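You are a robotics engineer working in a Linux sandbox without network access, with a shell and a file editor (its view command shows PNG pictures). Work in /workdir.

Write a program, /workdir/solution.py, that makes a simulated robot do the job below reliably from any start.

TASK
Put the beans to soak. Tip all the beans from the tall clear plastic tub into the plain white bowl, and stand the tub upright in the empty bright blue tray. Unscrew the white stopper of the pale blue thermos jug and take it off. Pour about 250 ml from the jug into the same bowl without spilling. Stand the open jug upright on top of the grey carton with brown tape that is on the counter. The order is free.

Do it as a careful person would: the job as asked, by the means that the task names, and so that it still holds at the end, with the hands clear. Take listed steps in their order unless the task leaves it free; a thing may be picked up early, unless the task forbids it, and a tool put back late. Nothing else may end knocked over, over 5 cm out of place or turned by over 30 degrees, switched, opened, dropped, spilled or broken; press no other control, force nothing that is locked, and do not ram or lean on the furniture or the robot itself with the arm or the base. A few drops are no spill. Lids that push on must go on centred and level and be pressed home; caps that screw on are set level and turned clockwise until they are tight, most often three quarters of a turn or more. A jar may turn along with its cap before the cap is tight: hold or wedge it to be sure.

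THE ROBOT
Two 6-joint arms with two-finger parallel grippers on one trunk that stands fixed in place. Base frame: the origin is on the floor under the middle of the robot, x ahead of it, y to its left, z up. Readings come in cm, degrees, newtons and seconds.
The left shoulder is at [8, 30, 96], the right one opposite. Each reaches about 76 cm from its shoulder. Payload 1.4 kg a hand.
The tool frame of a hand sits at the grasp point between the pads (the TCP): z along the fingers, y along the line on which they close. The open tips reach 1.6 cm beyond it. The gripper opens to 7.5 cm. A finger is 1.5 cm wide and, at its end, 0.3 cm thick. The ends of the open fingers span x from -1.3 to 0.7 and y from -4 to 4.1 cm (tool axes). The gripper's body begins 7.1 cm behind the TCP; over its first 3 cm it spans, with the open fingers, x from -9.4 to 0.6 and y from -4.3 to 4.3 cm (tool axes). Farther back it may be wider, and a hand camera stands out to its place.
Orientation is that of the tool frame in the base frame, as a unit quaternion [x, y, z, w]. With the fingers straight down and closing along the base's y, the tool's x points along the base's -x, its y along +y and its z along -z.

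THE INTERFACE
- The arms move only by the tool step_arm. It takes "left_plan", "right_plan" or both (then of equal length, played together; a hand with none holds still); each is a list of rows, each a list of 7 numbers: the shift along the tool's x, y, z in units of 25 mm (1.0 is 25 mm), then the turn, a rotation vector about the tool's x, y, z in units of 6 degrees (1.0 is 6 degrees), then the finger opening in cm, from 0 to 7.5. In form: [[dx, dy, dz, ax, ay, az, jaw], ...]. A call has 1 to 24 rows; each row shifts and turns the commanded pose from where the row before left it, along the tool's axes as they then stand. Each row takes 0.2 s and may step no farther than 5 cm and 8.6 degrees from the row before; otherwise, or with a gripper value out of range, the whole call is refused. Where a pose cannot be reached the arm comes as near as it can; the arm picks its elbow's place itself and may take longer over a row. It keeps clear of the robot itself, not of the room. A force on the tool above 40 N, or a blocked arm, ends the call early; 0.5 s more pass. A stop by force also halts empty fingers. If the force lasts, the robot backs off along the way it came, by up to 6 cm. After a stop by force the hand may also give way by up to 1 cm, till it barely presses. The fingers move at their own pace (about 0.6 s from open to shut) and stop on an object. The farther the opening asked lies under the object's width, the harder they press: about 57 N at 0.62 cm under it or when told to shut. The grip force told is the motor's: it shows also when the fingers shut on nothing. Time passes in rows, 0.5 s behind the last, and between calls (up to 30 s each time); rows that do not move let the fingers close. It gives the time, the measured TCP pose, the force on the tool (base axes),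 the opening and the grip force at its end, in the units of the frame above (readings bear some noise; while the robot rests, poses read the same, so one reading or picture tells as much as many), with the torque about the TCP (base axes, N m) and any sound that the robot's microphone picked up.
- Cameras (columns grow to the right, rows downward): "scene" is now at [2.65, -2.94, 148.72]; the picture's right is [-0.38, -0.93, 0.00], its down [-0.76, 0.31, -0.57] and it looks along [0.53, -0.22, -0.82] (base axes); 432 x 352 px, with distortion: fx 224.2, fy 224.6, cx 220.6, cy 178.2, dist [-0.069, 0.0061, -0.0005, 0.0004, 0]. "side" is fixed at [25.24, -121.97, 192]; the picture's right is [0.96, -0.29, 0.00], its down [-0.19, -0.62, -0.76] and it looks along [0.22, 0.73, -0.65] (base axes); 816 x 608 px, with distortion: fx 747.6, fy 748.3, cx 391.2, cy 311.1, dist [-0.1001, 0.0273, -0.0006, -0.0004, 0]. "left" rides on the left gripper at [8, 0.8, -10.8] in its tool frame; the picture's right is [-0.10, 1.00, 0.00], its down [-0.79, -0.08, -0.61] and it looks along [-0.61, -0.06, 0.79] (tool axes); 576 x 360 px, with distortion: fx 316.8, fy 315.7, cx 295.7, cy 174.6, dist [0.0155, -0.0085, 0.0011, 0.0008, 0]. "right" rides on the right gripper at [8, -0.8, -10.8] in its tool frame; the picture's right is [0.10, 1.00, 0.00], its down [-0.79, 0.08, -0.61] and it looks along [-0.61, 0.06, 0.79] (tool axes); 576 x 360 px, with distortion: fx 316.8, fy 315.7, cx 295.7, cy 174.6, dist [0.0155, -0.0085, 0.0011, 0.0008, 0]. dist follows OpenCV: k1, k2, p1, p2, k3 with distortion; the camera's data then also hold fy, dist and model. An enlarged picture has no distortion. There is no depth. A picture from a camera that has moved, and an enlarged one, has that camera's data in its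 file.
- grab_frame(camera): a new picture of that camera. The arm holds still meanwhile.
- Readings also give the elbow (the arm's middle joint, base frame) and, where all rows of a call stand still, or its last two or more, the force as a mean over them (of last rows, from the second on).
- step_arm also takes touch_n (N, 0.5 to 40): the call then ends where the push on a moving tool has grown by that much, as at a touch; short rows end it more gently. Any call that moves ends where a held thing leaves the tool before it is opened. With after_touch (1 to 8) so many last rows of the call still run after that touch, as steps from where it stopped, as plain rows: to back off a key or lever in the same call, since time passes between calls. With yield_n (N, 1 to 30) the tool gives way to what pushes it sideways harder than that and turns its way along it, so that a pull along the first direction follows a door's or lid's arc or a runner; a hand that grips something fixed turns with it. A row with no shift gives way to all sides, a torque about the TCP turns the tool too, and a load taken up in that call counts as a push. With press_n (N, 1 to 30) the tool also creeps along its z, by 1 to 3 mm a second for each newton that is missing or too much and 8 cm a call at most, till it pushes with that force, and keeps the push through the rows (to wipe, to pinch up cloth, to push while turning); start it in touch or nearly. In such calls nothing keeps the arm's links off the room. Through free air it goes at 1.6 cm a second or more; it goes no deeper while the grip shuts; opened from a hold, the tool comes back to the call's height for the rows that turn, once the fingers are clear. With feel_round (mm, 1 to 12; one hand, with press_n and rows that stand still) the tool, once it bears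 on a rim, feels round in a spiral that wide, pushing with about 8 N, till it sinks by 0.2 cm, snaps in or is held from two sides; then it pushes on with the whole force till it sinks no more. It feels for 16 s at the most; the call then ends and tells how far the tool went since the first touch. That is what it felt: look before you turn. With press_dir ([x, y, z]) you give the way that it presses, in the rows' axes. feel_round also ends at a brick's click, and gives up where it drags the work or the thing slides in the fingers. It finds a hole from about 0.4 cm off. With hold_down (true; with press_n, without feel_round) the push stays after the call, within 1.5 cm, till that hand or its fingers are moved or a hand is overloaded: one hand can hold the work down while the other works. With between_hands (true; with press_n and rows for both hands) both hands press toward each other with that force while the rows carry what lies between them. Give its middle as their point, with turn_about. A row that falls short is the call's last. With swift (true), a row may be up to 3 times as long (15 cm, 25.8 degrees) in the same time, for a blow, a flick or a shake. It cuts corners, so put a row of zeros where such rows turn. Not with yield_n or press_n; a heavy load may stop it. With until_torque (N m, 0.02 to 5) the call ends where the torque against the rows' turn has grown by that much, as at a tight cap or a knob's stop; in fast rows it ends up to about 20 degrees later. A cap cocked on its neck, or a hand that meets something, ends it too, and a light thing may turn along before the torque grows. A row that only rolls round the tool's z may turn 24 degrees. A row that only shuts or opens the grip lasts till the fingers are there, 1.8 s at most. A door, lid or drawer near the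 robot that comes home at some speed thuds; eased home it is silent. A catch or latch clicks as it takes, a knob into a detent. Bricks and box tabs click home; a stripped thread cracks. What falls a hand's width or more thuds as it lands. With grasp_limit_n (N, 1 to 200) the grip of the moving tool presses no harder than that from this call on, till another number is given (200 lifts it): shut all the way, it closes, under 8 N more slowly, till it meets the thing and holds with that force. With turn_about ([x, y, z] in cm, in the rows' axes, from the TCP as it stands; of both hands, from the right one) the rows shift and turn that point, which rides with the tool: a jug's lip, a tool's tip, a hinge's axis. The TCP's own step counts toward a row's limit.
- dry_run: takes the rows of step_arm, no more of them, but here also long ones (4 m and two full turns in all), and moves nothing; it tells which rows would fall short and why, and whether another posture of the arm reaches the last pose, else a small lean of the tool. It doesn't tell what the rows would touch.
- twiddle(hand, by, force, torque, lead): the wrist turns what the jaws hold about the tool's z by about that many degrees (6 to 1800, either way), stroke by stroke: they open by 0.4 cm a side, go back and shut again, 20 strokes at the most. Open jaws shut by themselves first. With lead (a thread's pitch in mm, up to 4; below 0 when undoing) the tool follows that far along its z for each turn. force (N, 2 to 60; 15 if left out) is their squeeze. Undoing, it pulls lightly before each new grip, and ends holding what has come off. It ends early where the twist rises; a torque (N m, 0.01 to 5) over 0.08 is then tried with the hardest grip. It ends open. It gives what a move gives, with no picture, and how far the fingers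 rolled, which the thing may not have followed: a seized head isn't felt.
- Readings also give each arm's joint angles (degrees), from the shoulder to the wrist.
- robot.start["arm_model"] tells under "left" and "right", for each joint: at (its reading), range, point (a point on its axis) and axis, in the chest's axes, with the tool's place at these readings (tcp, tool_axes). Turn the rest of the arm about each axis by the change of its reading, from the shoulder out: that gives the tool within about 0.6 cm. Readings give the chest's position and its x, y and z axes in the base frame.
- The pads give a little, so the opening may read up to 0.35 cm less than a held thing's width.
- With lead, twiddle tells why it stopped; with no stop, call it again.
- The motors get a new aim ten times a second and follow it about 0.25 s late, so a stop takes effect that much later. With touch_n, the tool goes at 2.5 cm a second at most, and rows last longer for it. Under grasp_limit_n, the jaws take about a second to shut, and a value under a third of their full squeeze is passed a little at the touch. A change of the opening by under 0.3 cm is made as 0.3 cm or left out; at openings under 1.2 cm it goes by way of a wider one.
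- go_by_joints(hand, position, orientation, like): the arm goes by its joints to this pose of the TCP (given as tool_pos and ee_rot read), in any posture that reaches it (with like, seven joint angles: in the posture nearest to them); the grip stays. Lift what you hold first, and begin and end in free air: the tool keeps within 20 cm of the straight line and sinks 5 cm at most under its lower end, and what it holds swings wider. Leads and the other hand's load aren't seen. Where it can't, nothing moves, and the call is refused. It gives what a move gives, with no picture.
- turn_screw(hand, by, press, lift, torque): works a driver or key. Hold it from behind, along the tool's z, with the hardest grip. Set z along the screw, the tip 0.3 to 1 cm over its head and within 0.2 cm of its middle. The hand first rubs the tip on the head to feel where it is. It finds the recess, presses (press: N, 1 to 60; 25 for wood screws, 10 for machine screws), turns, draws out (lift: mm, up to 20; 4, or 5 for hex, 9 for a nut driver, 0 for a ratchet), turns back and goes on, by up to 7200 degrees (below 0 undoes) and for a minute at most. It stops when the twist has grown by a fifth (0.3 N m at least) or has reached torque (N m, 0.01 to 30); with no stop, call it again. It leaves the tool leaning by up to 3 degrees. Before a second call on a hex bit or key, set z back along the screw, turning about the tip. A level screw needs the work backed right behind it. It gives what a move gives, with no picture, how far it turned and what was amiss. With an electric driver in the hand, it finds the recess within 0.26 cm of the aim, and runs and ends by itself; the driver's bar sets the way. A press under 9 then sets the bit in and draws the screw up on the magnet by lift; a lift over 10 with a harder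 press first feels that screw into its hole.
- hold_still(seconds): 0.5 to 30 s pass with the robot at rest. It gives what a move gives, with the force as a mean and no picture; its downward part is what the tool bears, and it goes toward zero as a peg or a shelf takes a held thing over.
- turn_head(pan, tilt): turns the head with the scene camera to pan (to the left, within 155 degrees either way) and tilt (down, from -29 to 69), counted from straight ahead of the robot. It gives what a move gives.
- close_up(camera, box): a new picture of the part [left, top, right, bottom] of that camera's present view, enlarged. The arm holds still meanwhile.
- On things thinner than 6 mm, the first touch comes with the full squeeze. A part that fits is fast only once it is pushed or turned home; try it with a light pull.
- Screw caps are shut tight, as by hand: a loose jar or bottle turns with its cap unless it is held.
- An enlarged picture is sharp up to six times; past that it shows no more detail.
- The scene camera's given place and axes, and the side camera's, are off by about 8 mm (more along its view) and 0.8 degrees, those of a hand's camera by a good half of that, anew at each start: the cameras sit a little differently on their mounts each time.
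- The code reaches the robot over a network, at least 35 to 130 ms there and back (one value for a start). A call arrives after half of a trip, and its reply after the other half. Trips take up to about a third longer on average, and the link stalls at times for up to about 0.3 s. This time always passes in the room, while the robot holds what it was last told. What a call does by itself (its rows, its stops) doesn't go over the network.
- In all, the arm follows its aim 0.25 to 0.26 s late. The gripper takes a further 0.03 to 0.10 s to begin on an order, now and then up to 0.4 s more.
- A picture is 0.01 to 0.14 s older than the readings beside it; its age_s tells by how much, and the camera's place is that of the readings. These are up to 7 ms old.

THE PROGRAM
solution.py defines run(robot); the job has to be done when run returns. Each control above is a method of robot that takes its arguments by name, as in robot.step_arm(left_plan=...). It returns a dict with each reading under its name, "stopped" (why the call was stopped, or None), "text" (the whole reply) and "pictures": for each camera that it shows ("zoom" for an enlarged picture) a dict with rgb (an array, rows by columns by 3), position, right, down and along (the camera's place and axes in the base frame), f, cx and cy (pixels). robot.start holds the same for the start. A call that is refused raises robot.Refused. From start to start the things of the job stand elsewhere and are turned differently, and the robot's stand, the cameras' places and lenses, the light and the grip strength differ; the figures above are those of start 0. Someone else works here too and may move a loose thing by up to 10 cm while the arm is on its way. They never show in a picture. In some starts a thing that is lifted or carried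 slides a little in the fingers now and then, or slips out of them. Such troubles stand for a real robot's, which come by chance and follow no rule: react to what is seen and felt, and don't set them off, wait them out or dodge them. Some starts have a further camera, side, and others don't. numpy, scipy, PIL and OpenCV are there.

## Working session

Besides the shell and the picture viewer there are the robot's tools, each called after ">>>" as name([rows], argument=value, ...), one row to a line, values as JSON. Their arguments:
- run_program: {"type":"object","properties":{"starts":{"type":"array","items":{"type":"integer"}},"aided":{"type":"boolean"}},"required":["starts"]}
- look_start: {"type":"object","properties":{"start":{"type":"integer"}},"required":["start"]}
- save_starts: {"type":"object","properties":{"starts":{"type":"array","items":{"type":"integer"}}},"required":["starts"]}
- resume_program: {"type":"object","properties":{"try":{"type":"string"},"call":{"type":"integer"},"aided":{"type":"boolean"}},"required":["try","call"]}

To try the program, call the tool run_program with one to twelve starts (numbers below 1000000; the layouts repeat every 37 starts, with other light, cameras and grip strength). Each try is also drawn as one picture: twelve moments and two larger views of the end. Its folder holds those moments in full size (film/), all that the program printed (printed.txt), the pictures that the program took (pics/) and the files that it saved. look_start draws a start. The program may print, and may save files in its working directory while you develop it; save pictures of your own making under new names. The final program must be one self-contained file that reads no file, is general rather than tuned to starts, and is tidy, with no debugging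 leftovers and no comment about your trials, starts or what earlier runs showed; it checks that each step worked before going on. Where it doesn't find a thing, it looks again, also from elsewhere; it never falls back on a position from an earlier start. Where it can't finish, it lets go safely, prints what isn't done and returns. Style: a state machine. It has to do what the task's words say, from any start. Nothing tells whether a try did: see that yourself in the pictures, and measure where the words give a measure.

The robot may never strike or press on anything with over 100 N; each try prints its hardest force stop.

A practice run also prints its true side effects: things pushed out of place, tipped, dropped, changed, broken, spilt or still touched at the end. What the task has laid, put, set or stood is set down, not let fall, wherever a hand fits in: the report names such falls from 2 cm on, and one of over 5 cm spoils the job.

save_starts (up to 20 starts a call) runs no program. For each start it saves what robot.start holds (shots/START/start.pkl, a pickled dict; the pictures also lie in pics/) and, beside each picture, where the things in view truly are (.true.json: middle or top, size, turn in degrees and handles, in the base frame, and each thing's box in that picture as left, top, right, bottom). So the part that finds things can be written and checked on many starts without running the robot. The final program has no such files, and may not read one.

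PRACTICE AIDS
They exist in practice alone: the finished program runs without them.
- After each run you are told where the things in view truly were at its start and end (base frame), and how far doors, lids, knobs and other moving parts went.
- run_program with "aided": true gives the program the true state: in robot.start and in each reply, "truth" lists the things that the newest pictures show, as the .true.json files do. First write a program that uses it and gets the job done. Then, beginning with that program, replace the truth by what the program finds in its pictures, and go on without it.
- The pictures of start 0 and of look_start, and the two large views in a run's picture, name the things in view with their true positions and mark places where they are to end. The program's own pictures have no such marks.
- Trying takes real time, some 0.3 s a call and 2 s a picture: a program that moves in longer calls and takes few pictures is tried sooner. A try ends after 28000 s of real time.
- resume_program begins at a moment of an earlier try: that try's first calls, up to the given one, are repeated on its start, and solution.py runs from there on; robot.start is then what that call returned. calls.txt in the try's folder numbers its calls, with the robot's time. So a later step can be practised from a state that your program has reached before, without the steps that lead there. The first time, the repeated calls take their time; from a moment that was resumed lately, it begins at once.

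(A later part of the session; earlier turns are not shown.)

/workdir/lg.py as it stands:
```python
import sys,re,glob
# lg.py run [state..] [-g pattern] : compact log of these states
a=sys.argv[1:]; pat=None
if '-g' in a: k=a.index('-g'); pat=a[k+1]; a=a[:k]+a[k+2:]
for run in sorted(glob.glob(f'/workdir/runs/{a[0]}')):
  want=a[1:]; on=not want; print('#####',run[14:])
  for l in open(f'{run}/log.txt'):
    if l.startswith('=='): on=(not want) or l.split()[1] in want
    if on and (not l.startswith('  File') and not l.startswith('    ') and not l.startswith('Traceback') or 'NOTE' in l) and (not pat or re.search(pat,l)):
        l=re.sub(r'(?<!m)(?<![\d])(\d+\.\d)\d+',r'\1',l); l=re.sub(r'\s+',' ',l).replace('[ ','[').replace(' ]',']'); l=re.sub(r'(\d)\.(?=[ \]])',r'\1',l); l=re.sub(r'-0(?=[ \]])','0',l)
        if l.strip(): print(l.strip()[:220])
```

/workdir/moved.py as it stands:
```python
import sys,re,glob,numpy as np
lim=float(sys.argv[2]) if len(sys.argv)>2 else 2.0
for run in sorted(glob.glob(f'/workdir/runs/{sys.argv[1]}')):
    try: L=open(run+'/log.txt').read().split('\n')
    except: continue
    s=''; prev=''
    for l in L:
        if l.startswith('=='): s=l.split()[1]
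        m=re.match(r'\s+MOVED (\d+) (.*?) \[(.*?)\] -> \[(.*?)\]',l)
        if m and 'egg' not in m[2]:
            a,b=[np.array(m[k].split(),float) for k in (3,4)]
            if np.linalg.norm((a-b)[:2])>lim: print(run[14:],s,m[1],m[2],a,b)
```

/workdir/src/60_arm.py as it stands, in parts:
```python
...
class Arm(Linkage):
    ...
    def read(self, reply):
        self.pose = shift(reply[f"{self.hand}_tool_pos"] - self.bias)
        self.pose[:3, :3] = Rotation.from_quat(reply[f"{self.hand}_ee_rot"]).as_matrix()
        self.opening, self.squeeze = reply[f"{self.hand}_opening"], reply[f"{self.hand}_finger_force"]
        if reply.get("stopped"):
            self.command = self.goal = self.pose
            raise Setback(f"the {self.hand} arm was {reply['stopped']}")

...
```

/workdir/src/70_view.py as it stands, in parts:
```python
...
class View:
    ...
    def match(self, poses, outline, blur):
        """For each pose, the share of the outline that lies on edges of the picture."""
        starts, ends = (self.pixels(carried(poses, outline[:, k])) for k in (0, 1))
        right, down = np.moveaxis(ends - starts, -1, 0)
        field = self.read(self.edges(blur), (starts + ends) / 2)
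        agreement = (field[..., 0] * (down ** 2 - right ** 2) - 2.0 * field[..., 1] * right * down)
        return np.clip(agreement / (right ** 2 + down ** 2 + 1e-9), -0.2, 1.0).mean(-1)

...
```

>>> run_program(starts=[57,59,60,61,62,63,64,65,67,68,71,72], aided=true)

```text
start 57: the program ran to its end; ended at 510 s after 464 calls; force stops 0; side effects: none; picture: runs/034_start57/film.png
truly, at the start (base frame, cm): bean tub middle [42.1, -17.3, 90.5], turned 89.0 degrees; noodle bowl middle [45.5, 1.6, 89.2], turned -149.0 degrees; blue tray top [79.3, 5.2, 85.3], turned -7.0 degrees; thermos jug middle [38.4, 25.6, 97.1], turned 2.0 degrees; spare straw carton middle [74.3, 32.5, 89.5], turned 176.0 degrees; kettle switch middle [61.6, -30.2, 88.8], turned to 0.0 degrees (shut 0.0, open 14.0); tool drawer middle [50.6, -23.8, 70.4], slid to 0.0 (shut 0.0, open 33.0); stock drawer middle [50.6, 32.7, 70.4], slid to 0.0 (shut 0.0, open 33.0); thermos stopper middle [35.4, 25.5, 109.3], turned 2.0 degrees; kettle middle [71.5, -31.3, 96.4], turned -110.0 degrees; kettle base middle [72.6, -28.3, 86.1], turned -110.0 degrees; kettle lid middle [72.5, -28.7, 106.5], turned to -0.0 degrees (shut 0.0, open 82.0)
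truly, at the end (base frame, cm): bean tub middle [78.3, 12.1, 90.8], turned 81.0 degrees; noodle bowl middle [45.5, 1.6, 89.2], turned -149.0 degrees; blue tray top [79.3, 5.2, 85.3], turned -7.0 degrees; thermos jug middle [70.7, 35.5, 106.1], turned 132.0 degrees; spare straw carton middle [74.3, 32.5, 89.5], turned 176.0 degrees; thermos stopper middle [39.0, -37.3, 87.3], turned 126.0 degrees
truly, parts that move: kettle switch turns from 0 (shut) to 14 (open) degrees: 0 at the start, 0 to 0 on the way, 0 at the end; tool drawer slides from 0 (shut) to 330 (open) mm: 0 at the start, 0 to 0 on the way, 0 at the end; stock drawer slides from 0 (shut) to 330 (open) mm: 0 at the start, 0 to 0 on the way, 0 at the end; kettle lid turns from 0 (shut) to 82 (open) degrees: -0 at the start, -0 to -0 on the way, -0 at the end
The bowl holds 246 ml.

start 59: the program ran to its end; ended at 941 s after 780 calls; force stops 0; side effects: none; picture: runs/034_start59/film.png
truly, at the start (base frame, cm): bean tub middle [42.2, -44.6, 90.5], turned 80.0 degrees; noodle bowl middle [41.3, -20.4, 89.2], turned 27.0 degrees; blue tray top [79.8, -14.1, 85.3], turned -84.0 degrees; thermos jug middle [44.2, 16.4, 97.1], turned 138.0 degrees; spare straw carton middle [68.1, 19.7, 89.5], turned -79.0 degrees; thermos stopper middle [46.4, 14.4, 109.3], turned 138.0 degrees; kettle switch middle [61.6, -50.2, 88.8], turned to 0.0 degrees (shut 0.0, open 14.0); stock drawer middle [50.6, 12.7, 70.4], slid to 0.0 (shut 0.0, open 33.0); tool drawer middle [50.6, -43.8, 70.4], slid to 0.0 (shut 0.0, open 33.0)
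truly, at the end (base frame, cm): bean tub middle [72.5, -17.9, 90.8], turned 85.0 degrees; noodle bowl middle [41.3, -20.4, 89.2], turned 27.0 degrees; blue tray top [79.5, -14.1, 85.3], turned -84.0 degrees; thermos jug middle [46.2, 16.8, 97.1], turned 69.0 degrees; spare straw carton middle [68.1, 19.7, 89.5], turned -79.0 degrees; large preserved egg middle [48.8, 80.4, 92.5], turned -95.0 degrees
truly, parts that move: kettle switch turns from 0 (shut) to 14 (open) degrees: 0 at the start, 0 to 0 on the way, 0 at the end; stock drawer slides from 0 (shut) to 330 (open) mm: 0 at the start, 0 to 0 on the way, 0 at the end; tool drawer slides from 0 (shut) to 330 (open) mm: 0 at the start, 0 to 0 on the way, 0 at the end; bag drawer slides from 0 (shut) to 330 (open) mm: 0 at the start, 0 to 0 on the way, 0 at the end; kettle lid turns from 0 (shut) to 82 (open) degrees: -0 at the start, -0 to -0 on the way, -0 at the end
unscrew: the right hand does not see the jug
unscrew: the right hand has no good grip
hold_jug: the left hand does not see the jug
unscrew: the right hand has no good grip
unscrew: the right hand has no good grip
unscrew: the right hand has no good grip
unscrew: the right hand has no good grip
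Not done: the stopper is not off the jug
Not done: the bowl does not hold the water
Not done: the jug does not stand on the carton

start 60: the simulator could not run this start; take another

start 61: the program ran to its end; ended at 535 s after 521 calls; force stops 0; side effects: none; picture: runs/034_start61/film.png
truly, at the start (base frame, cm): bean tub middle [52.3, -30.1, 90.5], turned 84.0 degrees; noodle bowl middle [46.1, -0.1, 89.2], turned -122.0 degrees; blue tray top [76.9, -0.8, 85.3], turned -94.0 degrees; thermos jug middle [46.5, 27.6, 97.1], turned -57.0 degrees; spare straw carton middle [75.7, 30.7, 89.5], turned -5.0 degrees; thermos stopper middle [44.9, 30.1, 109.3], turned -57.0 degrees; tool drawer middle [50.6, -23.8, 70.4], slid to 0.0 (shut 0.0, open 33.0); kettle switch middle [61.6, -30.2, 88.8], turned to 0.0 degrees (shut 0.0, open 14.0); kettle middle [71.5, -31.3, 96.4], turned -110.0 degrees; kettle base middle [72.6, -28.3, 86.1], turned -110.0 degrees; stock drawer middle [50.6, 32.7, 70.4], slid to 0.0 (shut 0.0, open 33.0)
truly, at the end (base frame, cm): bean tub middle [67.1, -6.5, 90.8], turned 160.0 degrees; noodle bowl middle [46.1, -0.1, 89.2], turned -122.0 degrees; blue tray top [76.8, -1.0, 85.3], turned -94.0 degrees; thermos jug middle [70.5, 33.3, 106.0], turned 140.0 degrees; spare straw carton middle [75.7, 30.7, 89.5], turned -5.0 degrees; thermos stopper middle [36.9, -41.6, 87.3], turned 104.0 degrees
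truly, parts that move: tool drawer slides from 0 (shut) to 330 (open) mm: 0 at the start, 0 to 0 on the way, 0 at the end; kettle switch turns from 0 (shut) to 14 (open) degrees: 0 at the start, 0 to 0 on the way, 0 at the end; stock drawer slides from 0 (shut) to 330 (open) mm: 0 at the start, 0 to 0 on the way, 0 at the end; kettle lid turns from 0 (shut) to 82 (open) degrees: -0 at the start, -0 to -0 on the way, -0 at the end
The bowl holds 246 ml.

start 62: the program ran to its end; ended at 582 s after 536 calls; force stops 0; side effects: none; picture: runs/034_start62/film.png
truly, at the start (base frame, cm): bean tub middle [40.3, -50.9, 90.5], turned -138.0 degrees; noodle bowl middle [51.5, -17.4, 89.2], turned -153.0 degrees; blue tray top [79.0, -19.0, 85.3], turned 0.0 degrees; thermos jug middle [52.9, 9.2, 97.1], turned -100.0 degrees; spare straw carton middle [72.8, 21.8, 89.5], turned -84.0 degrees; stock drawer middle [50.6, 12.7, 70.4], slid to 0.0 (shut 0.0, open 33.0); thermos stopper middle [53.4, 12.1, 109.3], turned -100.0 degrees; tool drawer middle [50.6, -43.8, 70.4], slid to 0.0 (shut 0.0, open 33.0); kettle switch middle [61.6, -50.2, 88.8], turned to 0.0 degrees (shut 0.0, open 14.0); sponge middle [62.0, 63.0, 86.6]
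truly, at the end (base frame, cm): bean tub middle [77.0, -26.0, 90.8], turned -67.0 degrees; noodle bowl middle [51.5, -17.4, 89.2], turned -153.0 degrees; blue tray top [79.0, -19.0, 85.3], turned 0.0 degrees; thermos jug middle [71.1, 24.0, 106.0], turned 140.0 degrees; spare straw carton middle [72.8, 21.8, 89.5], turned -84.0 degrees; large preserved egg middle [48.8, 80.4, 92.5], turned -95.0 degrees
truly, parts that move: stock drawer slides from 0 (shut) to 330 (open) mm: 0 at the start, 0 to 0 on the way, 0 at the end; tool drawer slides from 0 (shut) to 330 (open) mm: 0 at the start, 0 to 0 on the way, 0 at the end; kettle switch turns from 0 (shut) to 14 (open) degrees: 0 at the start, 0 to 0 on the way, 0 at the end; kettle lid turns from 0 (shut) to 82 (open) degrees: -0 at the start, -0 to -0 on the way, -0 at the end; spray bottle trigger turns from 0 (shut) to 20 (open) degrees: -0 at the start, -0 to -0 on the way, -0 at the end
The bowl holds 260 ml.

start 63: the program ran to its end; ended at 582 s after 519 calls; force stops 0; side effects: none; picture: runs/034_start63/film.png
truly, at the start (base frame, cm): bean tub middle [49.5, -28.5, 90.5], turned 165.0 degrees; noodle bowl middle [48.4, -3.5, 89.2], turned 77.0 degrees; blue tray top [84.0, -5.6, 85.3], turned -97.0 degrees; thermos jug middle [51.9, 21.8, 97.1], turned 144.0 degrees; spare straw carton middle [74.9, 24.7, 89.5], turned -85.0 degrees; kettle switch middle [61.6, -40.2, 88.8], turned to 0.0 degrees (shut 0.0, open 14.0); thermos stopper middle [54.3, 20.0, 109.3], turned 144.0 degrees; kettle middle [71.5, -41.3, 96.4], turned -110.0 degrees; kettle base middle [72.6, -38.3, 86.1], turned -110.0 degrees
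truly, at the end (base frame, cm): bean tub middle [73.7, -9.9, 90.8], turned -116.0 degrees; noodle bowl middle [48.4, -3.5, 89.2], turned 77.0 degrees; blue tray top [83.7, -5.8, 85.3], turned -97.0 degrees; thermos jug middle [69.3, 26.2, 106.1], turned 145.0 degrees; spare straw carton middle [74.9, 24.7, 89.5], turned -85.0 degrees; thermos stopper middle [39.2, -46.8, 87.3], turned 133.0 degrees
truly, parts that move: kettle switch turns from 0 (shut) to 14 (open) degrees: 0 at the start, 0 to 0 on the way, 0 at the end; stock drawer slides from 0 (shut) to 330 (open) mm: 0 at the start, 0 to 0 on the way, 0 at the end; kettle lid turns from 0 (shut) to 82 (open) degrees: -0 at the start, -0 to -0 on the way, -0 at the end
turn_jug: the jug has been moved
The bowl holds 270 ml.

start 64: the program ran to its end; ended at 555 s after 523 calls; force stops 0; side effects: none; picture: runs/034_start64/film.png
truly, at the start (base frame, cm): bean tub middle [46.3, -48.0, 90.5], turned 173.0 degrees; noodle bowl middle [41.2, -22.8, 89.2], turned 91.0 degrees; blue tray top [79.0, -19.0, 85.3], turned 0.0 degrees; thermos jug middle [50.0, 21.6, 97.1], turned -78.0 degrees; spare straw carton middle [75.1, 10.3, 89.5], turned 17.0 degrees; thermos stopper middle [49.4, 24.5, 109.3], turned -78.0 degrees; kettle switch middle [61.6, -50.2, 88.8], turned to 0.0 degrees (shut 0.0, open 14.0); stock drawer middle [50.6, 12.7, 70.4], slid to 0.0 (shut 0.0, open 33.0); tool drawer middle [50.6, -43.8, 70.4], slid to 0.0 (shut 0.0, open 33.0)
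truly, at the end (base frame, cm): bean tub middle [76.3, -24.1, 90.8], turned -144.0 degrees; noodle bowl middle [41.2, -22.8, 89.2], turned 91.0 degrees; blue tray top [79.0, -19.0, 85.3], turned 0.0 degrees; thermos jug middle [73.4, 12.6, 106.0], turned 95.0 degrees; spare straw carton middle [75.1, 10.3, 89.5], turned 16.0 degrees; large preserved egg middle [48.8, 80.4, 92.5], turned -95.0 degrees; wiping cloth middle [38.1, 91.6, 86.5], its own corners [[35.0, 88.1, 85.3], [29.4, 96.3, 86.4], [40.9, 103.8, 86.6], [39.4, 84.0, 87.4]], 48% lying open
truly, parts that move: kettle switch turns from 0 (shut) to 14 (open) degrees: 0 at the start, 0 to 0 on the way, 0 at the end; stock drawer slides from 0 (shut) to 330 (open) mm: 0 at the start, 0 to 0 on the way, 0 at the end; tool drawer slides from 0 (shut) to 330 (open) mm: 0 at the start, 0 to 0 on the way, 0 at the end; bag drawer slides from 0 (shut) to 330 (open) mm: 0 at the start, 0 to 0 on the way, 0 at the end; kettle lid turns from 0 (shut) to 82 (open) degrees: -0 at the start, -0 to -0 on the way, -0 at the end
The bowl holds 246 ml.

start 65: the program ran to its end; ended at 492 s after 441 calls; force stops 0; side effects: none; picture: runs/034_start65/film.png
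truly, at the start (base frame, cm): bean tub middle [46.9, -35.0, 90.5], turned -104.0 degrees; noodle bowl middle [41.0, -4.1, 89.2], turned -98.0 degrees; blue tray top [79.0, -9.0, 85.3], turned 0.0 degrees; thermos jug middle [44.2, 28.0, 97.1], turned 108.0 degrees; spare straw carton middle [75.1, 19.4, 89.5], turned 167.0 degrees; kettle switch middle [61.6, -40.2, 88.8], turned to 0.0 degrees (shut 0.0, open 14.0); thermos stopper middle [45.1, 25.2, 109.3], turned 108.0 degrees; tool drawer middle [50.6, -33.8, 70.4], slid to 0.0 (shut 0.0, open 33.0); stock drawer middle [50.6, 22.7, 70.4], slid to 0.0 (shut 0.0, open 33.0); kettle middle [71.5, -41.3, 96.4], turned -110.0 degrees; kettle base middle [72.6, -38.3, 86.1], turned -110.0 degrees; kettle lid middle [72.5, -38.7, 106.5], turned to -0.0 degrees (shut 0.0, open 82.0)
truly, at the end (base frame, cm): bean tub middle [77.6, -13.5, 90.8], turned -58.0 degrees; noodle bowl middle [41.0, -4.1, 89.2], turned -98.0 degrees; blue tray top [79.0, -9.0, 85.3], turned 0.0 degrees; thermos jug middle [74.5, 22.5, 106.0], turned 121.0 degrees; spare straw carton middle [75.1, 19.4, 89.5], turned 167.0 degrees; thermos stopper middle [40.6, -49.8, 87.3], turned 133.0 degrees
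truly, parts that move: kettle switch turns from 0 (shut) to 14 (open) degrees: 0 at the start, 0 to 0 on the way, 0 at the end; tool drawer slides from 0 (shut) to 330 (open) mm: 0 at the start, 0 to 0 on the way, 0 at the end; stock drawer slides from 0 (shut) to 330 (open) mm: 0 at the start, 0 to 0 on the way, 0 at the end; kettle lid turns from 0 (shut) to 82 (open) degrees: -0 at the start, -0 to -0 on the way, -0 at the end
The bowl holds 260 ml.

start 67: the program ran to its end; ended at 591 s after 589 calls; force stops 0; side effects: none; picture: runs/034_start67/film.png
truly, at the start (base frame, cm): bean tub middle [54.8, -38.1, 90.5], turned -169.0 degrees; noodle bowl middle [46.5, -15.1, 89.2], turned -98.0 degrees; blue tray top [80.1, -12.4, 85.3], turned -17.0 degrees; thermos jug middle [49.2, 7.3, 97.1], turned -100.0 degrees; spare straw carton middle [70.9, 24.2, 89.5], turned -71.0 degrees; stock drawer middle [50.6, 12.7, 70.4], slid to 0.0 (shut 0.0, open 33.0); tool drawer middle [50.6, -43.8, 70.4], slid to 0.0 (shut 0.0, open 33.0); thermos stopper middle [49.7, 10.2, 109.3], turned -100.0 degrees; kettle switch middle [61.6, -50.2, 88.8], turned to 0.0 degrees (shut 0.0, open 14.0); sponge middle [62.0, 63.0, 86.6]; kettle middle [71.5, -51.3, 96.4], turned -110.0 degrees; kettle base middle [72.6, -48.3, 86.1], turned -110.0 degrees
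truly, at the end (base frame, cm): bean tub middle [75.7, -19.3, 90.8], turned -129.0 degrees; noodle bowl middle [46.5, -15.1, 89.2], turned -98.0 degrees; blue tray top [79.9, -12.6, 85.3], turned -18.0 degrees; thermos jug middle [68.4, 26.4, 106.0], turned 125.0 degrees; spare straw carton middle [70.9, 24.2, 89.5], turned -71.0 degrees; thermos stopper middle [40.0, -53.7, 87.3], turned 155.0 degrees; large preserved egg middle [48.8, 80.4, 92.5], turned -95.0 degrees; wiping cloth middle [38.1, 91.6, 86.5], its own corners [[35.0, 88.1, 85.3], [29.4, 96.3, 86.4], [40.9, 103.8, 86.6], [39.4, 84.0, 87.4]], 48% lying open
truly, parts that move: stock drawer slides from 0 (shut) to 330 (open) mm: 0 at the start, 0 to 0 on the way, 0 at the end; tool drawer slides from 0 (shut) to 330 (open) mm: 0 at the start, 0 to 0 on the way, 0 at the end; kettle switch turns from 0 (shut) to 14 (open) degrees: 0 at the start, 0 to 0 on the way, 0 at the end; bag drawer slides from 0 (shut) to 330 (open) mm: 0 at the start, 0 to 0 on the way, 0 at the end; kettle lid turns from 0 (shut) to 82 (open) degrees: -0 at the start, -0 to -0 on the way, -0 at the end; spray bottle trigger turns from 0 (shut) to 20 (open) degrees: -0 at the start, -0 to -0 on the way, -0 at the end
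The bowl holds 255 ml.

start 68: the program ran to its end; ended at 492 s after 462 calls; force stops 0; side effects: none; picture: runs/034_start68/film.png
truly, at the start (base frame, cm): bean tub middle [40.5, -43.9, 90.5], turned 101.0 degrees; noodle bowl middle [47.7, -11.4, 89.2], turned -94.0 degrees; blue tray top [79.6, -12.9, 85.3], turned 171.0 degrees; thermos jug middle [40.0, 22.1, 97.1], turned 125.0 degrees; spare straw carton middle [79.2, 30.7, 89.5], turned -81.0 degrees; stock drawer middle [55.6, 17.7, 70.4], slid to 0.0 (shut 0.0, open 33.0); thermos stopper middle [41.8, 19.6, 109.3], turned 125.0 degrees; tool drawer middle [55.6, -38.8, 70.4], slid to 0.0 (shut 0.0, open 33.0); kettle switch middle [66.6, -45.2, 88.8], turned to 0.0 degrees (shut 0.0, open 14.0); sponge middle [67.0, 68.0, 86.6]; bag drawer middle [55.7, 69.0, 70.5], slid to 0.0 (shut 0.0, open 33.0)
truly, at the end (base frame, cm): bean tub middle [75.3, -20.9, 90.8], turned 170.0 degrees; noodle bowl middle [47.7, -11.4, 89.2], turned -94.0 degrees; blue tray top [79.5, -13.0, 85.3], turned 170.0 degrees; thermos jug middle [75.6, 34.8, 106.1], turned 119.0 degrees; spare straw carton middle [79.2, 30.7, 89.5], turned -81.0 degrees
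truly, parts that move: stock drawer slides from 0 (shut) to 330 (open) mm: 0 at the start, 0 to 0 on the way, 0 at the end; tool drawer slides from 0 (shut) to 330 (open) mm: 0 at the start, 0 to 0 on the way, 0 at the end; kettle switch turns from 0 (shut) to 14 (open) degrees: 0 at the start, 0 to 0 on the way, 0 at the end; bag drawer slides from 0 (shut) to 330 (open) mm: 0 at the start, 0 to 0 on the way, 0 at the end; kettle lid turns from 0 (shut) to 82 (open) degrees: -0 at the start, -0 to -0 on the way, -0 at the end; spray bottle trigger turns from 0 (shut) to 20 (open) degrees: -0 at the start, -0 to -0 on the way, -0 at the end
The bowl holds 236 ml.

start 71: the program ran to its end; ended at 592 s after 533 calls; force stops 0; side effects: none; picture: runs/034_start71/film.png
truly, at the start (base frame, cm): bean tub middle [51.6, -62.3, 90.5], turned 72.0 degrees; noodle bowl middle [51.7, -31.6, 89.2], turned 153.0 degrees; blue tray top [82.6, -22.0, 85.3], turned 14.0 degrees; thermos jug middle [37.8, -3.6, 97.1], turned 69.0 degrees; spare straw carton middle [69.6, 10.8, 89.5], turned 88.0 degrees; bag drawer middle [50.7, 54.0, 70.5], slid to 0.0 (shut 0.0, open 33.0); sponge middle [62.0, 53.0, 86.6]; tool drawer middle [50.6, -53.8, 70.4], slid to 0.0 (shut 0.0, open 33.0); stock drawer middle [50.6, 2.7, 70.4], slid to 0.0 (shut 0.0, open 33.0); kettle switch middle [61.6, -60.2, 88.8], turned to 0.0 degrees (shut 0.0, open 14.0); large preserved egg middle [48.8, 70.4, 92.5], turned -95.0 degrees; thermos stopper middle [36.8, -6.4, 109.3], turned 69.0 degrees; small preserved egg middle [53.7, 71.7, 87.2], turned 90.0 degrees
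truly, at the end (base frame, cm): bean tub middle [74.4, -16.7, 90.8], turned 127.0 degrees; noodle bowl middle [51.7, -31.6, 89.2], turned 153.0 degrees; blue tray top [81.6, -22.2, 85.3], turned 16.0 degrees; thermos jug middle [67.8, 2.2, 106.0], turned -89.0 degrees; spare straw carton middle [69.6, 10.8, 89.5], turned 88.0 degrees; wiping cloth middle [38.1, 81.6, 86.5], its own corners [[35.0, 78.1, 85.3], [29.4, 86.3, 86.4], [40.9, 93.8, 86.6], [39.4, 74.0, 87.4]], 48% lying open; large preserved egg middle [48.8, 70.4, 92.5], turned -95.0 degrees; large preserved egg middle [49.3, 75.8, 92.5], turned 85.0 degrees; small preserved egg middle [48.5, 76.8, 87.2], turned 89.0 degrees; large preserved egg middle [49.7, 81.2, 92.5], turned -96.0 degrees; large egg box lid middle [52.6, 80.9, 94.8], turned to -0.0 degrees (shut 0.0, open 170.0); small preserved egg middle [48.4, 81.7, 87.2], turned -90.0 degrees
truly, parts that move: bag drawer slides from 0 (shut) to 330 (open) mm: 0 at the start, 0 to 0 on the way, 0 at the end; tool drawer slides from 0 (shut) to 330 (open) mm: 0 at the start, 0 to 0 on the way, 0 at the end; stock drawer slides from 0 (shut) to 330 (open) mm: 0 at the start, 0 to 0 on the way, 0 at the end; kettle switch turns from 0 (shut) to 14 (open) degrees: 0 at the start, 0 to 0 on the way, 0 at the end; large egg box lid turns from 0 (shut) to 170 (open) degrees: -0 at the start, -0 to -0 on the way, -0 at the end; kettle lid turns from 0 (shut) to 82 (open) degrees: -0 at the start, -0 to -0 on the way, -0 at the end
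The bowl holds 223 ml.

start 72: the program ran to its end; ended at 497 s after 454 calls; force stops 0; side effects: none; picture: runs/034_start72/film.png
truly, at the start (base frame, cm): bean tub middle [54.6, -28.8, 90.5], turned -77.0 degrees; noodle bowl middle [45.1, -5.4, 89.2], turned 37.0 degrees; blue tray top [79.0, 1.0, 85.3], turned 0.0 degrees; thermos jug middle [49.2, 33.4, 97.1], turned -36.0 degrees; spare straw carton middle [80.8, 30.7, 89.5], turned 10.0 degrees; tool drawer middle [50.6, -23.8, 70.4], slid to 0.0 (shut 0.0, open 33.0); kettle switch middle [61.6, -30.2, 88.8], turned to 0.0 degrees (shut 0.0, open 14.0); stock drawer middle [50.6, 32.7, 70.4], slid to 0.0 (shut 0.0, open 33.0); thermos stopper middle [46.8, 35.1, 109.3], turned -36.0 degrees; kettle middle [71.5, -31.3, 96.4], turned -110.0 degrees; kettle base middle [72.6, -28.3, 86.1], turned -110.0 degrees; kettle lid middle [72.5, -28.7, 106.5], turned to -0.0 degrees (shut 0.0, open 82.0)
truly, at the end (base frame, cm): bean tub middle [76.4, -4.2, 90.8], turned -6.0 degrees; noodle bowl middle [45.1, -5.4, 89.2], turned 37.0 degrees; blue tray top [78.9, 1.0, 85.3], turned 0.0 degrees; thermos jug middle [77.1, 32.9, 106.1], turned 139.0 degrees; spare straw carton middle [80.8, 30.7, 89.5], turned 10.0 degrees; thermos stopper middle [40.9, -37.1, 87.3], turned 106.0 degrees
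truly, parts that move: tool drawer slides from 0 (shut) to 330 (open) mm: 0 at the start, 0 to 0 on the way, 0 at the end; kettle switch turns from 0 (shut) to 14 (open) degrees: 0 at the start, 0 to 0 on the way, 0 at the end; stock drawer slides from 0 (shut) to 330 (open) mm: 0 at the start, 0 to 0 on the way, 0 at the end; kettle lid turns from 0 (shut) to 82 (open) degrees: -0 at the start, -0 to -0 on the way, -0 at the end
The bowl holds 275 ml.
```

```bash
cd /workdir; python lg.py 034_start59 -g '^==|SETBACK|sight|set_jaw|rise|standing' | cut -c1-190 | head -90
```

```text
##### 034_start59
== unfold None t0 real 0
== survey 4 t16 real 22
standing jug [46.8 14 85] -39
standing bowl [41.2 -21.1 85] 150
standing tray [80 -14.8 85] 96
standing carton [68.1 19.2 85] 101
standing tub [42.2 -45.5 85] 131
== turn_jug 26 t28 real 68
#27 sight knob m0.52 off [-0.3 0.4 -0.2] rot [-1 0 -1] bias [0 0 0] jug [44.2, 16.4, 97.1] y138 t0 stopper [46.4, 14.4, 109.3] y138 t0
#28 sight knob m0.61 off [0.1 0.2 -0.1] rot [-1 1 0] bias [-0.1 0.3 -0.1] jug [44.2, 16.4, 97.1] y138 t0 stopper [46.4, 14.4, 109.3] y138 t0
#29 sight knob m0.47 off [-0.3 0 0] rot [-1 -2 1] bias [0 0.5 -0.2] jug [44.2, 16.4, 97.1] y138 t0 stopper [46.4, 14.4, 109.3] y138 t0
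[41 47] l set_jaw at [47.5 14 110.8] err [0.2 0.1 0.1] [0 0 0] W 0.0 op 3.5 F 56
== review 90 t95 real 225
standing jug [45.3 13.7 85] -111
== turn_jug 103 t95 real 251
== hold_jug 103 t95 real 251
#47 sight handle m0.48 off [0.1 -0.1 -0.2] rot [1 -1 1] bias [0 0 0] jug [46.4, 16.9, 97.1] y70 t0 stopper [45.4, 14.1, 109.3] y70 t0
#48 sight handle m0.58 off [0.1 0.1 0] rot [1 -1 1] bias [0 -0.1 -0.1] jug [46.4, 16.9, 97.1] y70 t0 stopper [45.4, 14.1, 109.3] y70 t0
#49 sight handle m0.46 off [-0.2 0 0] rot [1 -1 1] bias [0.1 0 -0.1] jug [46.4, 16.9, 97.1] y70 t0 stopper [45.4, 14.1, 109.3] y70 t0
[116 120] l set_jaw at [50.9 24 94.5] err [0.1 -0.1 0.1] [0 0 0] W 0.0 op 1.4 F 56
== unscrew 119 t122 real 286
#50 sight knob m0.56 off [1.1 -0.6 0.4] rot [1 -2 1] bias [0 0 0] jug [46.4, 17.0, 97.1] y70 t0 stopper [45.4, 14.2, 109.3] y70 t0
#51 sight knob m0.59 off [0.4 -0.1 0.2] rot [0 -2 -1] bias [0.7 0.3 0.2] jug [46.4, 17.0, 97.1] y70 t0 stopper [45.4, 14.2, 109.3] y70 t0
#52 sight knob m0.51 off [-0.1 0.2 0.1] rot [-1 -3 -1] bias [1 0.5 0.4] jug [46.4, 17.0, 97.1] y70 t0 stopper [45.4, 14.2, 109.3] y70 t0
[128 136] r set_jaw at [45.6 13.9 110.8] err [-0.1 0.1 0.2] [0 0 0] W 0.0 op 3.5 F 56
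rise -0.0 holder [50.9 24.1 94.5] q [36 45 37 35 35 -23] jug [46.4, 17.0, 97.1] y70 t0 stopper [45.4, 14.1, 109.4] y116 t0
[135 144] r set_jaw at [45.1 14.3 110.8] err [0 0 0] [0 0 0] W 0.0 op 7.4 F 0
#53 sight knob m0.47 off [-0.2 -0.5 0.3] rot [0 -4 1] bias [0.8 0.6 0.6] jug [46.4, 17.0, 97.1] y70 t0 stopper [45.4, 14.1, 109.4] y116 t0
#54 sight knob m0.41 off [0 -0.1 -0.2] rot [1 -2 0] bias [0.6 0.1 0.8] jug [46.4, 17.0, 97.1] y70 t0 stopper [45.4, 14.1, 109.4] y116 t0
[143 154] r set_jaw at [45.6 13.8 111] err [0 0 0.1] [0 0 0] W 0.0 op 3.6 F 56
rise -0.1 holder [50.8 24 94.5] q [36 42 43 32 36 -22] jug [46.3, 16.8, 97.1] y70 t0 stopper [45.2, 14.0, 109.5] y-153 t0
[150 165] r set_jaw at [45.2 14.4 110.9] err [-0.1 0.1 0] [0 0 0] W 0.0 op 7.5 F 0
#55 sight knob m0.46 off [-0.1 0 0.4] rot [1 -7 1] bias [0.6 0 0.6] jug [46.3, 16.8, 97.1] y70 t0 stopper [45.2, 14.0, 109.5] y-153 t0
#56 sight knob m0.41 off [0 -0.2 -0.2] rot [1 -5 2] bias [0.5 0.1 1] jug [46.3, 16.8, 97.1] y70 t0 stopper [45.2, 14.0, 109.5] y-153 t0
[159 176] r set_jaw at [45.6 13.8 111.1] err [0 -0.1 0.2] [0 0 -1] W 0.0 op 3.6 F 56
rise -0.2 holder [50.8 24 94.5] q [36 42 43 31 36 -22] jug [46.3, 16.9, 97.1] y70 t0 stopper [45.2, 14.1, 109.6] y-62 t0
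[166 186] r set_jaw at [45.3 14.5 110.9] err [0 0 0] [0 0 0] W 0.0 op 7.4 F 0
#57 sight knob m0.45 off [-0.1 0.2 0.2] rot [1 -6 -1] bias [0.5 -0.2 0.8] jug [46.3, 16.9, 97.1] y70 t0 stopper [45.2, 14.1, 109.6] y-62 t0
#58 sight knob m0.42 off [0.2 -0.1 -0.1] rot [2 -8 0] bias [0.4 0 1] jug [46.3, 16.9, 97.1] y70 t0 stopper [45.2, 14.1, 109.6] y-62 t0
[174 196] r set_jaw at [45.5 13.7 110.9] err [0.1 0 0.1] [0 0 0] W 0.0 op 3.6 F 57
rise -0.1 holder [50.8 24.1 94.5] q [36 44 39 34 36 -22] jug [46.3, 16.9, 97.1] y70 t0 stopper [45.3, 14.1, 109.7] y29 t0
[181 206] r set_jaw at [45.3 14.5 110.8] err [0 0 0] [0 0 0] W 0.0 op 7.4 F 0
#59 sight knob m0.46 off [-0.2 0.1 0.1] rot [1 -8 3] bias [0.6 -0.1 0.9] jug [46.3, 16.9, 97.1] y70 t0 stopper [45.3, 14.1, 109.7] y29 t0
#60 sight knob m0.40 off [0.3 -0.1 0.1] rot [2 -9 0] bias [0.4 0 1] jug [46.3, 16.9, 97.1] y70 t0 stopper [45.3, 14.1, 109.7] y29 t0
[189 216] r set_jaw at [45.2 13.7 110.7] err [0 -0.1 0.1] [0 0 0] W 0.0 op 3.6 F 56
rise -0.6 holder [50.8 24.1 94.5] q [36 51 24 46 37 -24] jug [46.4, 16.9, 97.2] y71 t1 stopper [45.6, 14.2, 109.8] y119 t1
[196 226] r set_jaw at [45.4 14.4 110.7] err [-0.1 0 0] [0 0 0] W 0.0 op 7.4 F 0
#61 sight knob m0.43 off [-0.2 0.1 0.1] rot [2 -11 -1] bias [0.7 -0.1 1.1] jug [46.3, 16.9, 97.1] y70 t0 stopper [45.3, 14.1, 109.8] y119 t0
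#62 sight knob m0.33 off [0 -0.2 0] rot [-1 2 -2] bias [0.5 0 1.2] jug [46.3, 16.9, 97.1] y70 t0 stopper [45.3, 14.1, 109.8] y119 t0
[207 239] r set_jaw at [45.6 13.8 110.5] err [0.1 -0.1 -0.3] [-1 0 0] W 0.0 op 3.6 F 56
rise -0.2 holder [50.8 24.1 94.4] q [36 51 24 46 38 -24] jug [46.5, 17.0, 97.2] y71 t1 stopper [45.8, 14.2, 110.0] y-151 t1
[214 249] r set_jaw at [45.9 14.6 110.1] err [0.1 0.1 -0.4] [0 0 0] W 0.0 op 7.5 F 0
#63 sight knob m0.40 off [0.4 0.2 0] rot [3 -11 0] bias [0.5 -0.1 1.2] jug [46.4, 16.9, 97.1] y71 t0 stopper [45.4, 14.1, 109.9] y-151 t0
#64 sight knob m0.37 off [-0.5 -0.2 -0.1] rot [0 -2 0] bias [0.9 0.1 1.2] jug [46.4, 16.9, 97.1] y71 t0 stopper [45.4, 14.1, 109.9] y-151 t0
#65 sight knob m0.31 off [-0.1 0.1 0.1] rot [-1 1 0] bias [0.4 -0.1 1.1] jug [46.4, 16.9, 97.1] y71 t0 stopper [45.4, 14.1, 109.9] y-151 t0
[229 265] r set_jaw at [45.7 13.7 110.9] err [0 0.1 0.3] [1 0 0] W 0.0 op 3.6 F 56
rise 2.6 holder [50.9 24.1 94.5] q [36 51 20 46 35 -21] jug [46.4, 16.9, 97.1] y71 t0 stopper [45.1, 14.2, 112.1] y-59 t0
rise 2.2 holder [50.9 24.1 94.5] q [38 41 39 32 47 -14] jug [46.4, 16.9, 97.1] y71 t0 stopper [46.0, 14.3, 111.9] y-71 t2
[238 278] r set_jaw at [46.4 14.6 113] err [-0.1 0 0.1] [0 0 0] W 0.0 op 7.5 F 0
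#66 sight knob m0.33 off [0.3 0 -0.7] rot [-1 0 0] bias [0.3 0 1.2] jug [46.4, 16.9, 97.1] y71 t0 stopper [44.7, 14.0, 110.3] y-72 t37
#67 sight knob m0.29 off [0.4 -0.1 0] rot [0 2 -1] bias [0.6 0.1 0.5] jug [46.4, 16.9, 97.1] y71 t0 stopper [44.7, 14.0, 110.3] y-72 t37
[248 290] r set_jaw at [45.2 13.6 110.8] err [0.1 -0.1 0.2] [-1 0 0] W 0.0 op 4.5 F 56
[249 291] r set_jaw at [45.2 13.7 110.8] err [0.1 -0.1 0.1] [-1 0 0] W 0.0 op 7.4 F 0
[251 294] r set_jaw at [45.4 13.7 111.7] err [0.2 -0.1 0.3] [0 0 -1] W 0.0 op 3.3 F 56
rise 1.6 holder [50.9 24.1 94.5] q [35 50 23 43 35 -21] jug [46.4, 17.0, 97.1] y71 t0 stopper [46.0, 13.0, 112.0] y22 t35
rise 2.3 holder [50.9 24.1 94.5] q [37 43 36 33 47 -15] jug [46.4, 17.0, 97.1] y71 t0 stopper [46.9, 13.2, 112.6] y12 t34
[260 306] r set_jaw at [46.6 14.1 113.7] err [0 -0.1 -0.2] [0 0 0] W 0.0 op 7.5 F 0
#68 sight knob m0.29 off [-0.2 0.1 0.1] rot [-2 -2 0] bias [1 0 0.5] jug [46.4, 17.0, 97.1] y71 t0 stopper [44.6, 14.0, 109.8] y41 t48
#69 sight knob m0.32 off [0.4 0 -0.3] rot [-1 5 -2] bias [0.8 0.1 0.7] jug [46.4, 17.0, 97.1] y71 t0 stopper [44.6, 14.0, 109.8] y41 t48
#70 sight knob m0.32 off [0.1 -0.3 0.2] rot [2 2 0] bias [1.2 0.1 0.4] jug [46.4, 17.0, 97.1] y71 t0 stopper [44.6, 14.0, 109.8] y41 t48
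[273 320] r set_jaw at [45.4 13.8 110.6] err [0 -0.2 0.1] [-1 0 0] W 0.0 op 4.1 F 56
rise 2.0 holder [50.9 24.1 94.5] q [35 52 20 45 35 -24] jug [46.5, 17.0, 97.1] y71 t0 stopper [46.6, 12.5, 112.1] y133 t47
rise 2.3 holder [50.9 24.1 94.5] q [37 42 40 31 46 -16] jug [46.5, 17.0, 97.1] y71 t0 stopper [47.0, 12.8, 112.4] y122 t46
[282 334] r set_jaw at [46.5 14.5 113] err [0.1 0 0] [0 0 0] W 0.0 op 7.4 F 0
#71 sight knob m0.26 off [0.1 0.5 0] rot [-1 1 1] bias [1.3 -0.1 0.6] jug [46.5, 17.0, 97.1] y71 t0 stopper [45.2, 13.7, 110.3] y148 t30
!! SETBACK unscrew Setback('the right hand does not see the jug')
== recover 286 t339 real 789
== let_go 288 t342 real 794
== review 303 t367 real 857
standing jug [45.3 13.7 85] -108
== turn_jug 316 t367 real 922
== hold_jug 316 t367 real 922
#89 sight handle m0.46 off [0.5 0 -0.2] rot [1 1 -1] bias [0 0 0] jug [46.5, 17.0, 97.1] y71 t0 stopper [45.2, 13.7, 110.3] y148 t30
#90 sight handle m0.58 off [0.3 0.1 -0.1] rot [1 -1 -1] bias [0.3 -0.1 -0.1] jug [46.5, 17.0, 97.1] y71 t0 stopper [45.2, 13.7, 110.3] y148 t30
#91 sight handle m0.45 off [0 0.1 0.2] rot [1 -3 -1] bias [0.6 -0.1 -0.3] jug [46.5, 17.0, 97.1] y71 t0 stopper [45.2, 13.7, 110.3] y148 t30
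[328 391] l set_jaw at [50 24.3 94] err [-0.1 0 -0.2] [0 0 0] W 0.0 op 1.4 F 56
== unscrew 331 t393 real 1000
#92 sight knob m0.41 off [1.2 -0.6 0.1] rot [-1 3 -1] bias [0 0 0] jug [46.4, 16.9, 97.1] y71 t0 stopper [45.2, 13.7, 110.3] y148 t30
#93 sight knob m0.37 off [1 0.1 0.3] rot [0 0 0] bias [0.8 0.3 0.1] jug [46.4, 16.9, 97.1] y71 t0 stopper [45.2, 13.7, 110.3] y148 t30
```

```bash
cd /workdir; python lg.py 034_start63 survey turn_jug review -g '^==|SETBACK|inspect jug|inspect mouth|standing jug' | cut -c1-170 | head -40; python moved.py '034*' 2.0; cat > /tmp/w.py <<'E'
import glob,re,sys
for run in sorted(glob.glob('runs/'+sys.argv[1])):
    try: L=open(run+'/log.txt').read().split('\n')
    except: continue
    out=[]
    for l in L:
        m=re.match(r'\s+#(\d+) water_in (\d+) m(\S+) tilt (\S+)/(\S+)',l)
        if m and int(m[2])>12: out.append(f"{m[4]}:{m[2]}")
    print(run[5:],' '.join(out))
E
python /tmp/w.py '034*'
```

```text
##### 034_start63
== survey 4 t16 real 27
#2 inspect jug m0.68 [54 20.1 84.7] y-35 t1.5 guess [0 0 0.1] t1.1 true [54.3 20 85] y-36 t0
#3 inspect jug m0.20 [69.7 27.9 81.3] y-161 t2.6 guess [2.2 0.3 -1.1] t1.3 true [54.3 20 85] y-36 t0
#4 inspect jug m0.24 [53.1 25.8 81.7] y-164 t0.6 guess [0.1 -0.1 0] t0.4 true [54.3 20 85] y-36 t0
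standing jug [53.6 19.2 85] -35
== turn_jug 27 t30 real 88
#23 inspect jug m0.31 [54 19.4 85.1] y-37 t0.5 guess [0.5 0.2 0.1] t0.0 true [54.3 20 85] y-36 t0
#25 inspect jug m0.46 [57.5 20.1 78.5] y171 t4.5 guess [2.1 0.6 -2.9] t2.5 true [54.3 20 85] y-36 t0
#26 inspect jug m0.28 [57.9 23 84] y9 t1.1 guess [0.1 0 -0.1] t1.0 true [54.3 20 85] y-36 t0
#27 inspect jug m0.35 [51.5 18.5 88.9] y-140 t3.6 guess [0.8 -0.1 0.3] t2.5 true [54.3 20 85] y-36 t0
standing jug [50.4 17.8 85] 171
!! SETBACK turn_jug Setback('the jug has been moved')
== review 37 t47 real 117
#29 inspect jug m0.65 [53.8 19.3 85.7] y-34 t1.8 guess [0.2 0 -0.2] t1.8 true [54.3 20 85] y-36 t0
#30 inspect jug m0.44 [56.3 19.7 83] y-165 t1.7 guess [-3.9 -1.9 -0.1] t0.9 true [54.3 20 85] y-36 t0
#31 inspect jug m0.48 [54.3 19.3 84.9] y-48 t1.6 guess [-1.9 -0.3 3.5] t2.7 true [54.3 20 85] y-36 t0
standing jug [54.1 19.6 85] -34
== turn_jug 50 t47 real 146
#41 inspect jug m0.34 [53.4 19.1 85.7] y-34 t1.1 guess [-0.7 -0.5 0.7] t0.0 true [54.3 20 85] y-36 t0
#43 inspect jug m0.35 [54.8 19.4 82.4] y-36 t4.2 guess [1.1 0.1 -1.3] t2.5 true [54.3 20 85] y-36 t0
#44 inspect jug m0.38 [56.4 19.7 81] y-40 t4.1 guess [1.2 -0.2 -0.6] t2.3 true [54.3 20 85] y-36 t0
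#45 inspect jug m0.28 [66.9 20.8 84.9] y0 t0.8 guess [1.8 0.5 -1] t0.7 true [54.3 20 85] y-36 t0
== review 112 t122 real 385
#50 inspect jug m0.68 [43.4 16.8 85.9] y-117 t0.7 guess [-0.3 -0.1 -0.5] t1.6 true [45 17.8 85] y-116 t0
#51 inspect jug m0.61 [44.4 17.2 85.2] y-117 t0.9 guess [-4.4 -3 3.4] t2.6 true [45 17.8 85] y-116 t0
#52 inspect jug m0.31 [51.8 11.9 80.5] y-6 t2.8 guess [0.6 0.2 -1] t2.5 true [45 17.8 85] y-116 t0
#53 inspect mouth m0.87 [42.9 16.4 86.3] y-116 t0.9 guess [-0.5 -0.4 0.4] t0.7 true [45 17.8 85] y-116 t0
standing jug [44.1 17.2 85] -116
== turn_jug 126 t122 real 437
== review 450 t484 real 1927
== review 518 t582 real 2231
034_start57 98.7:30 99.7:63 100.7:98 101.7:126 102.1:161 102.5:180 102.9:205 103.3:223 60.0:246
034_start59 
034_start61 92.2:20 93.5:42 94.5:78 95.5:110 96.5:150 96.9:188 97.3:214 60.0:246
034_start62 93.5:18 94.8:49 95.8:81 96.8:116 97.2:154 97.6:173 98.0:197 98.4:214 98.8:227 60.0:260
034_start63 92.2:23 93.2:58 94.2:98 95.2:143 95.6:184 96.0:205 96.4:232 60.0:270
034_start64 92.2:23 93.2:51 94.2:86 95.2:119 95.6:154 96.0:184 96.4:210 96.8:223 60.0:246
034_start65 92.2:36 93.2:60 94.2:95 95.2:136 95.6:165 96.0:193 96.4:218 60.0:260
034_start67 96.1:18 97.4:42 98.4:73 99.4:116 99.8:146 100.2:173 100.6:201 101.0:218 60.0:255
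034_start68 96.1:38 97.1:68 98.1:103 99.1:136 99.5:165 99.9:193 100.3:218 60.0:236
034_start71 92.2:25 93.2:53 94.2:95 95.2:126 95.6:157 96.0:184 96.4:214 60.0:223
034_start72 97.4:40 98.4:73 99.4:103 100.4:139 100.8:161 101.2:188 101.6:205 102.0:218 102.4:232 60.0:275
```

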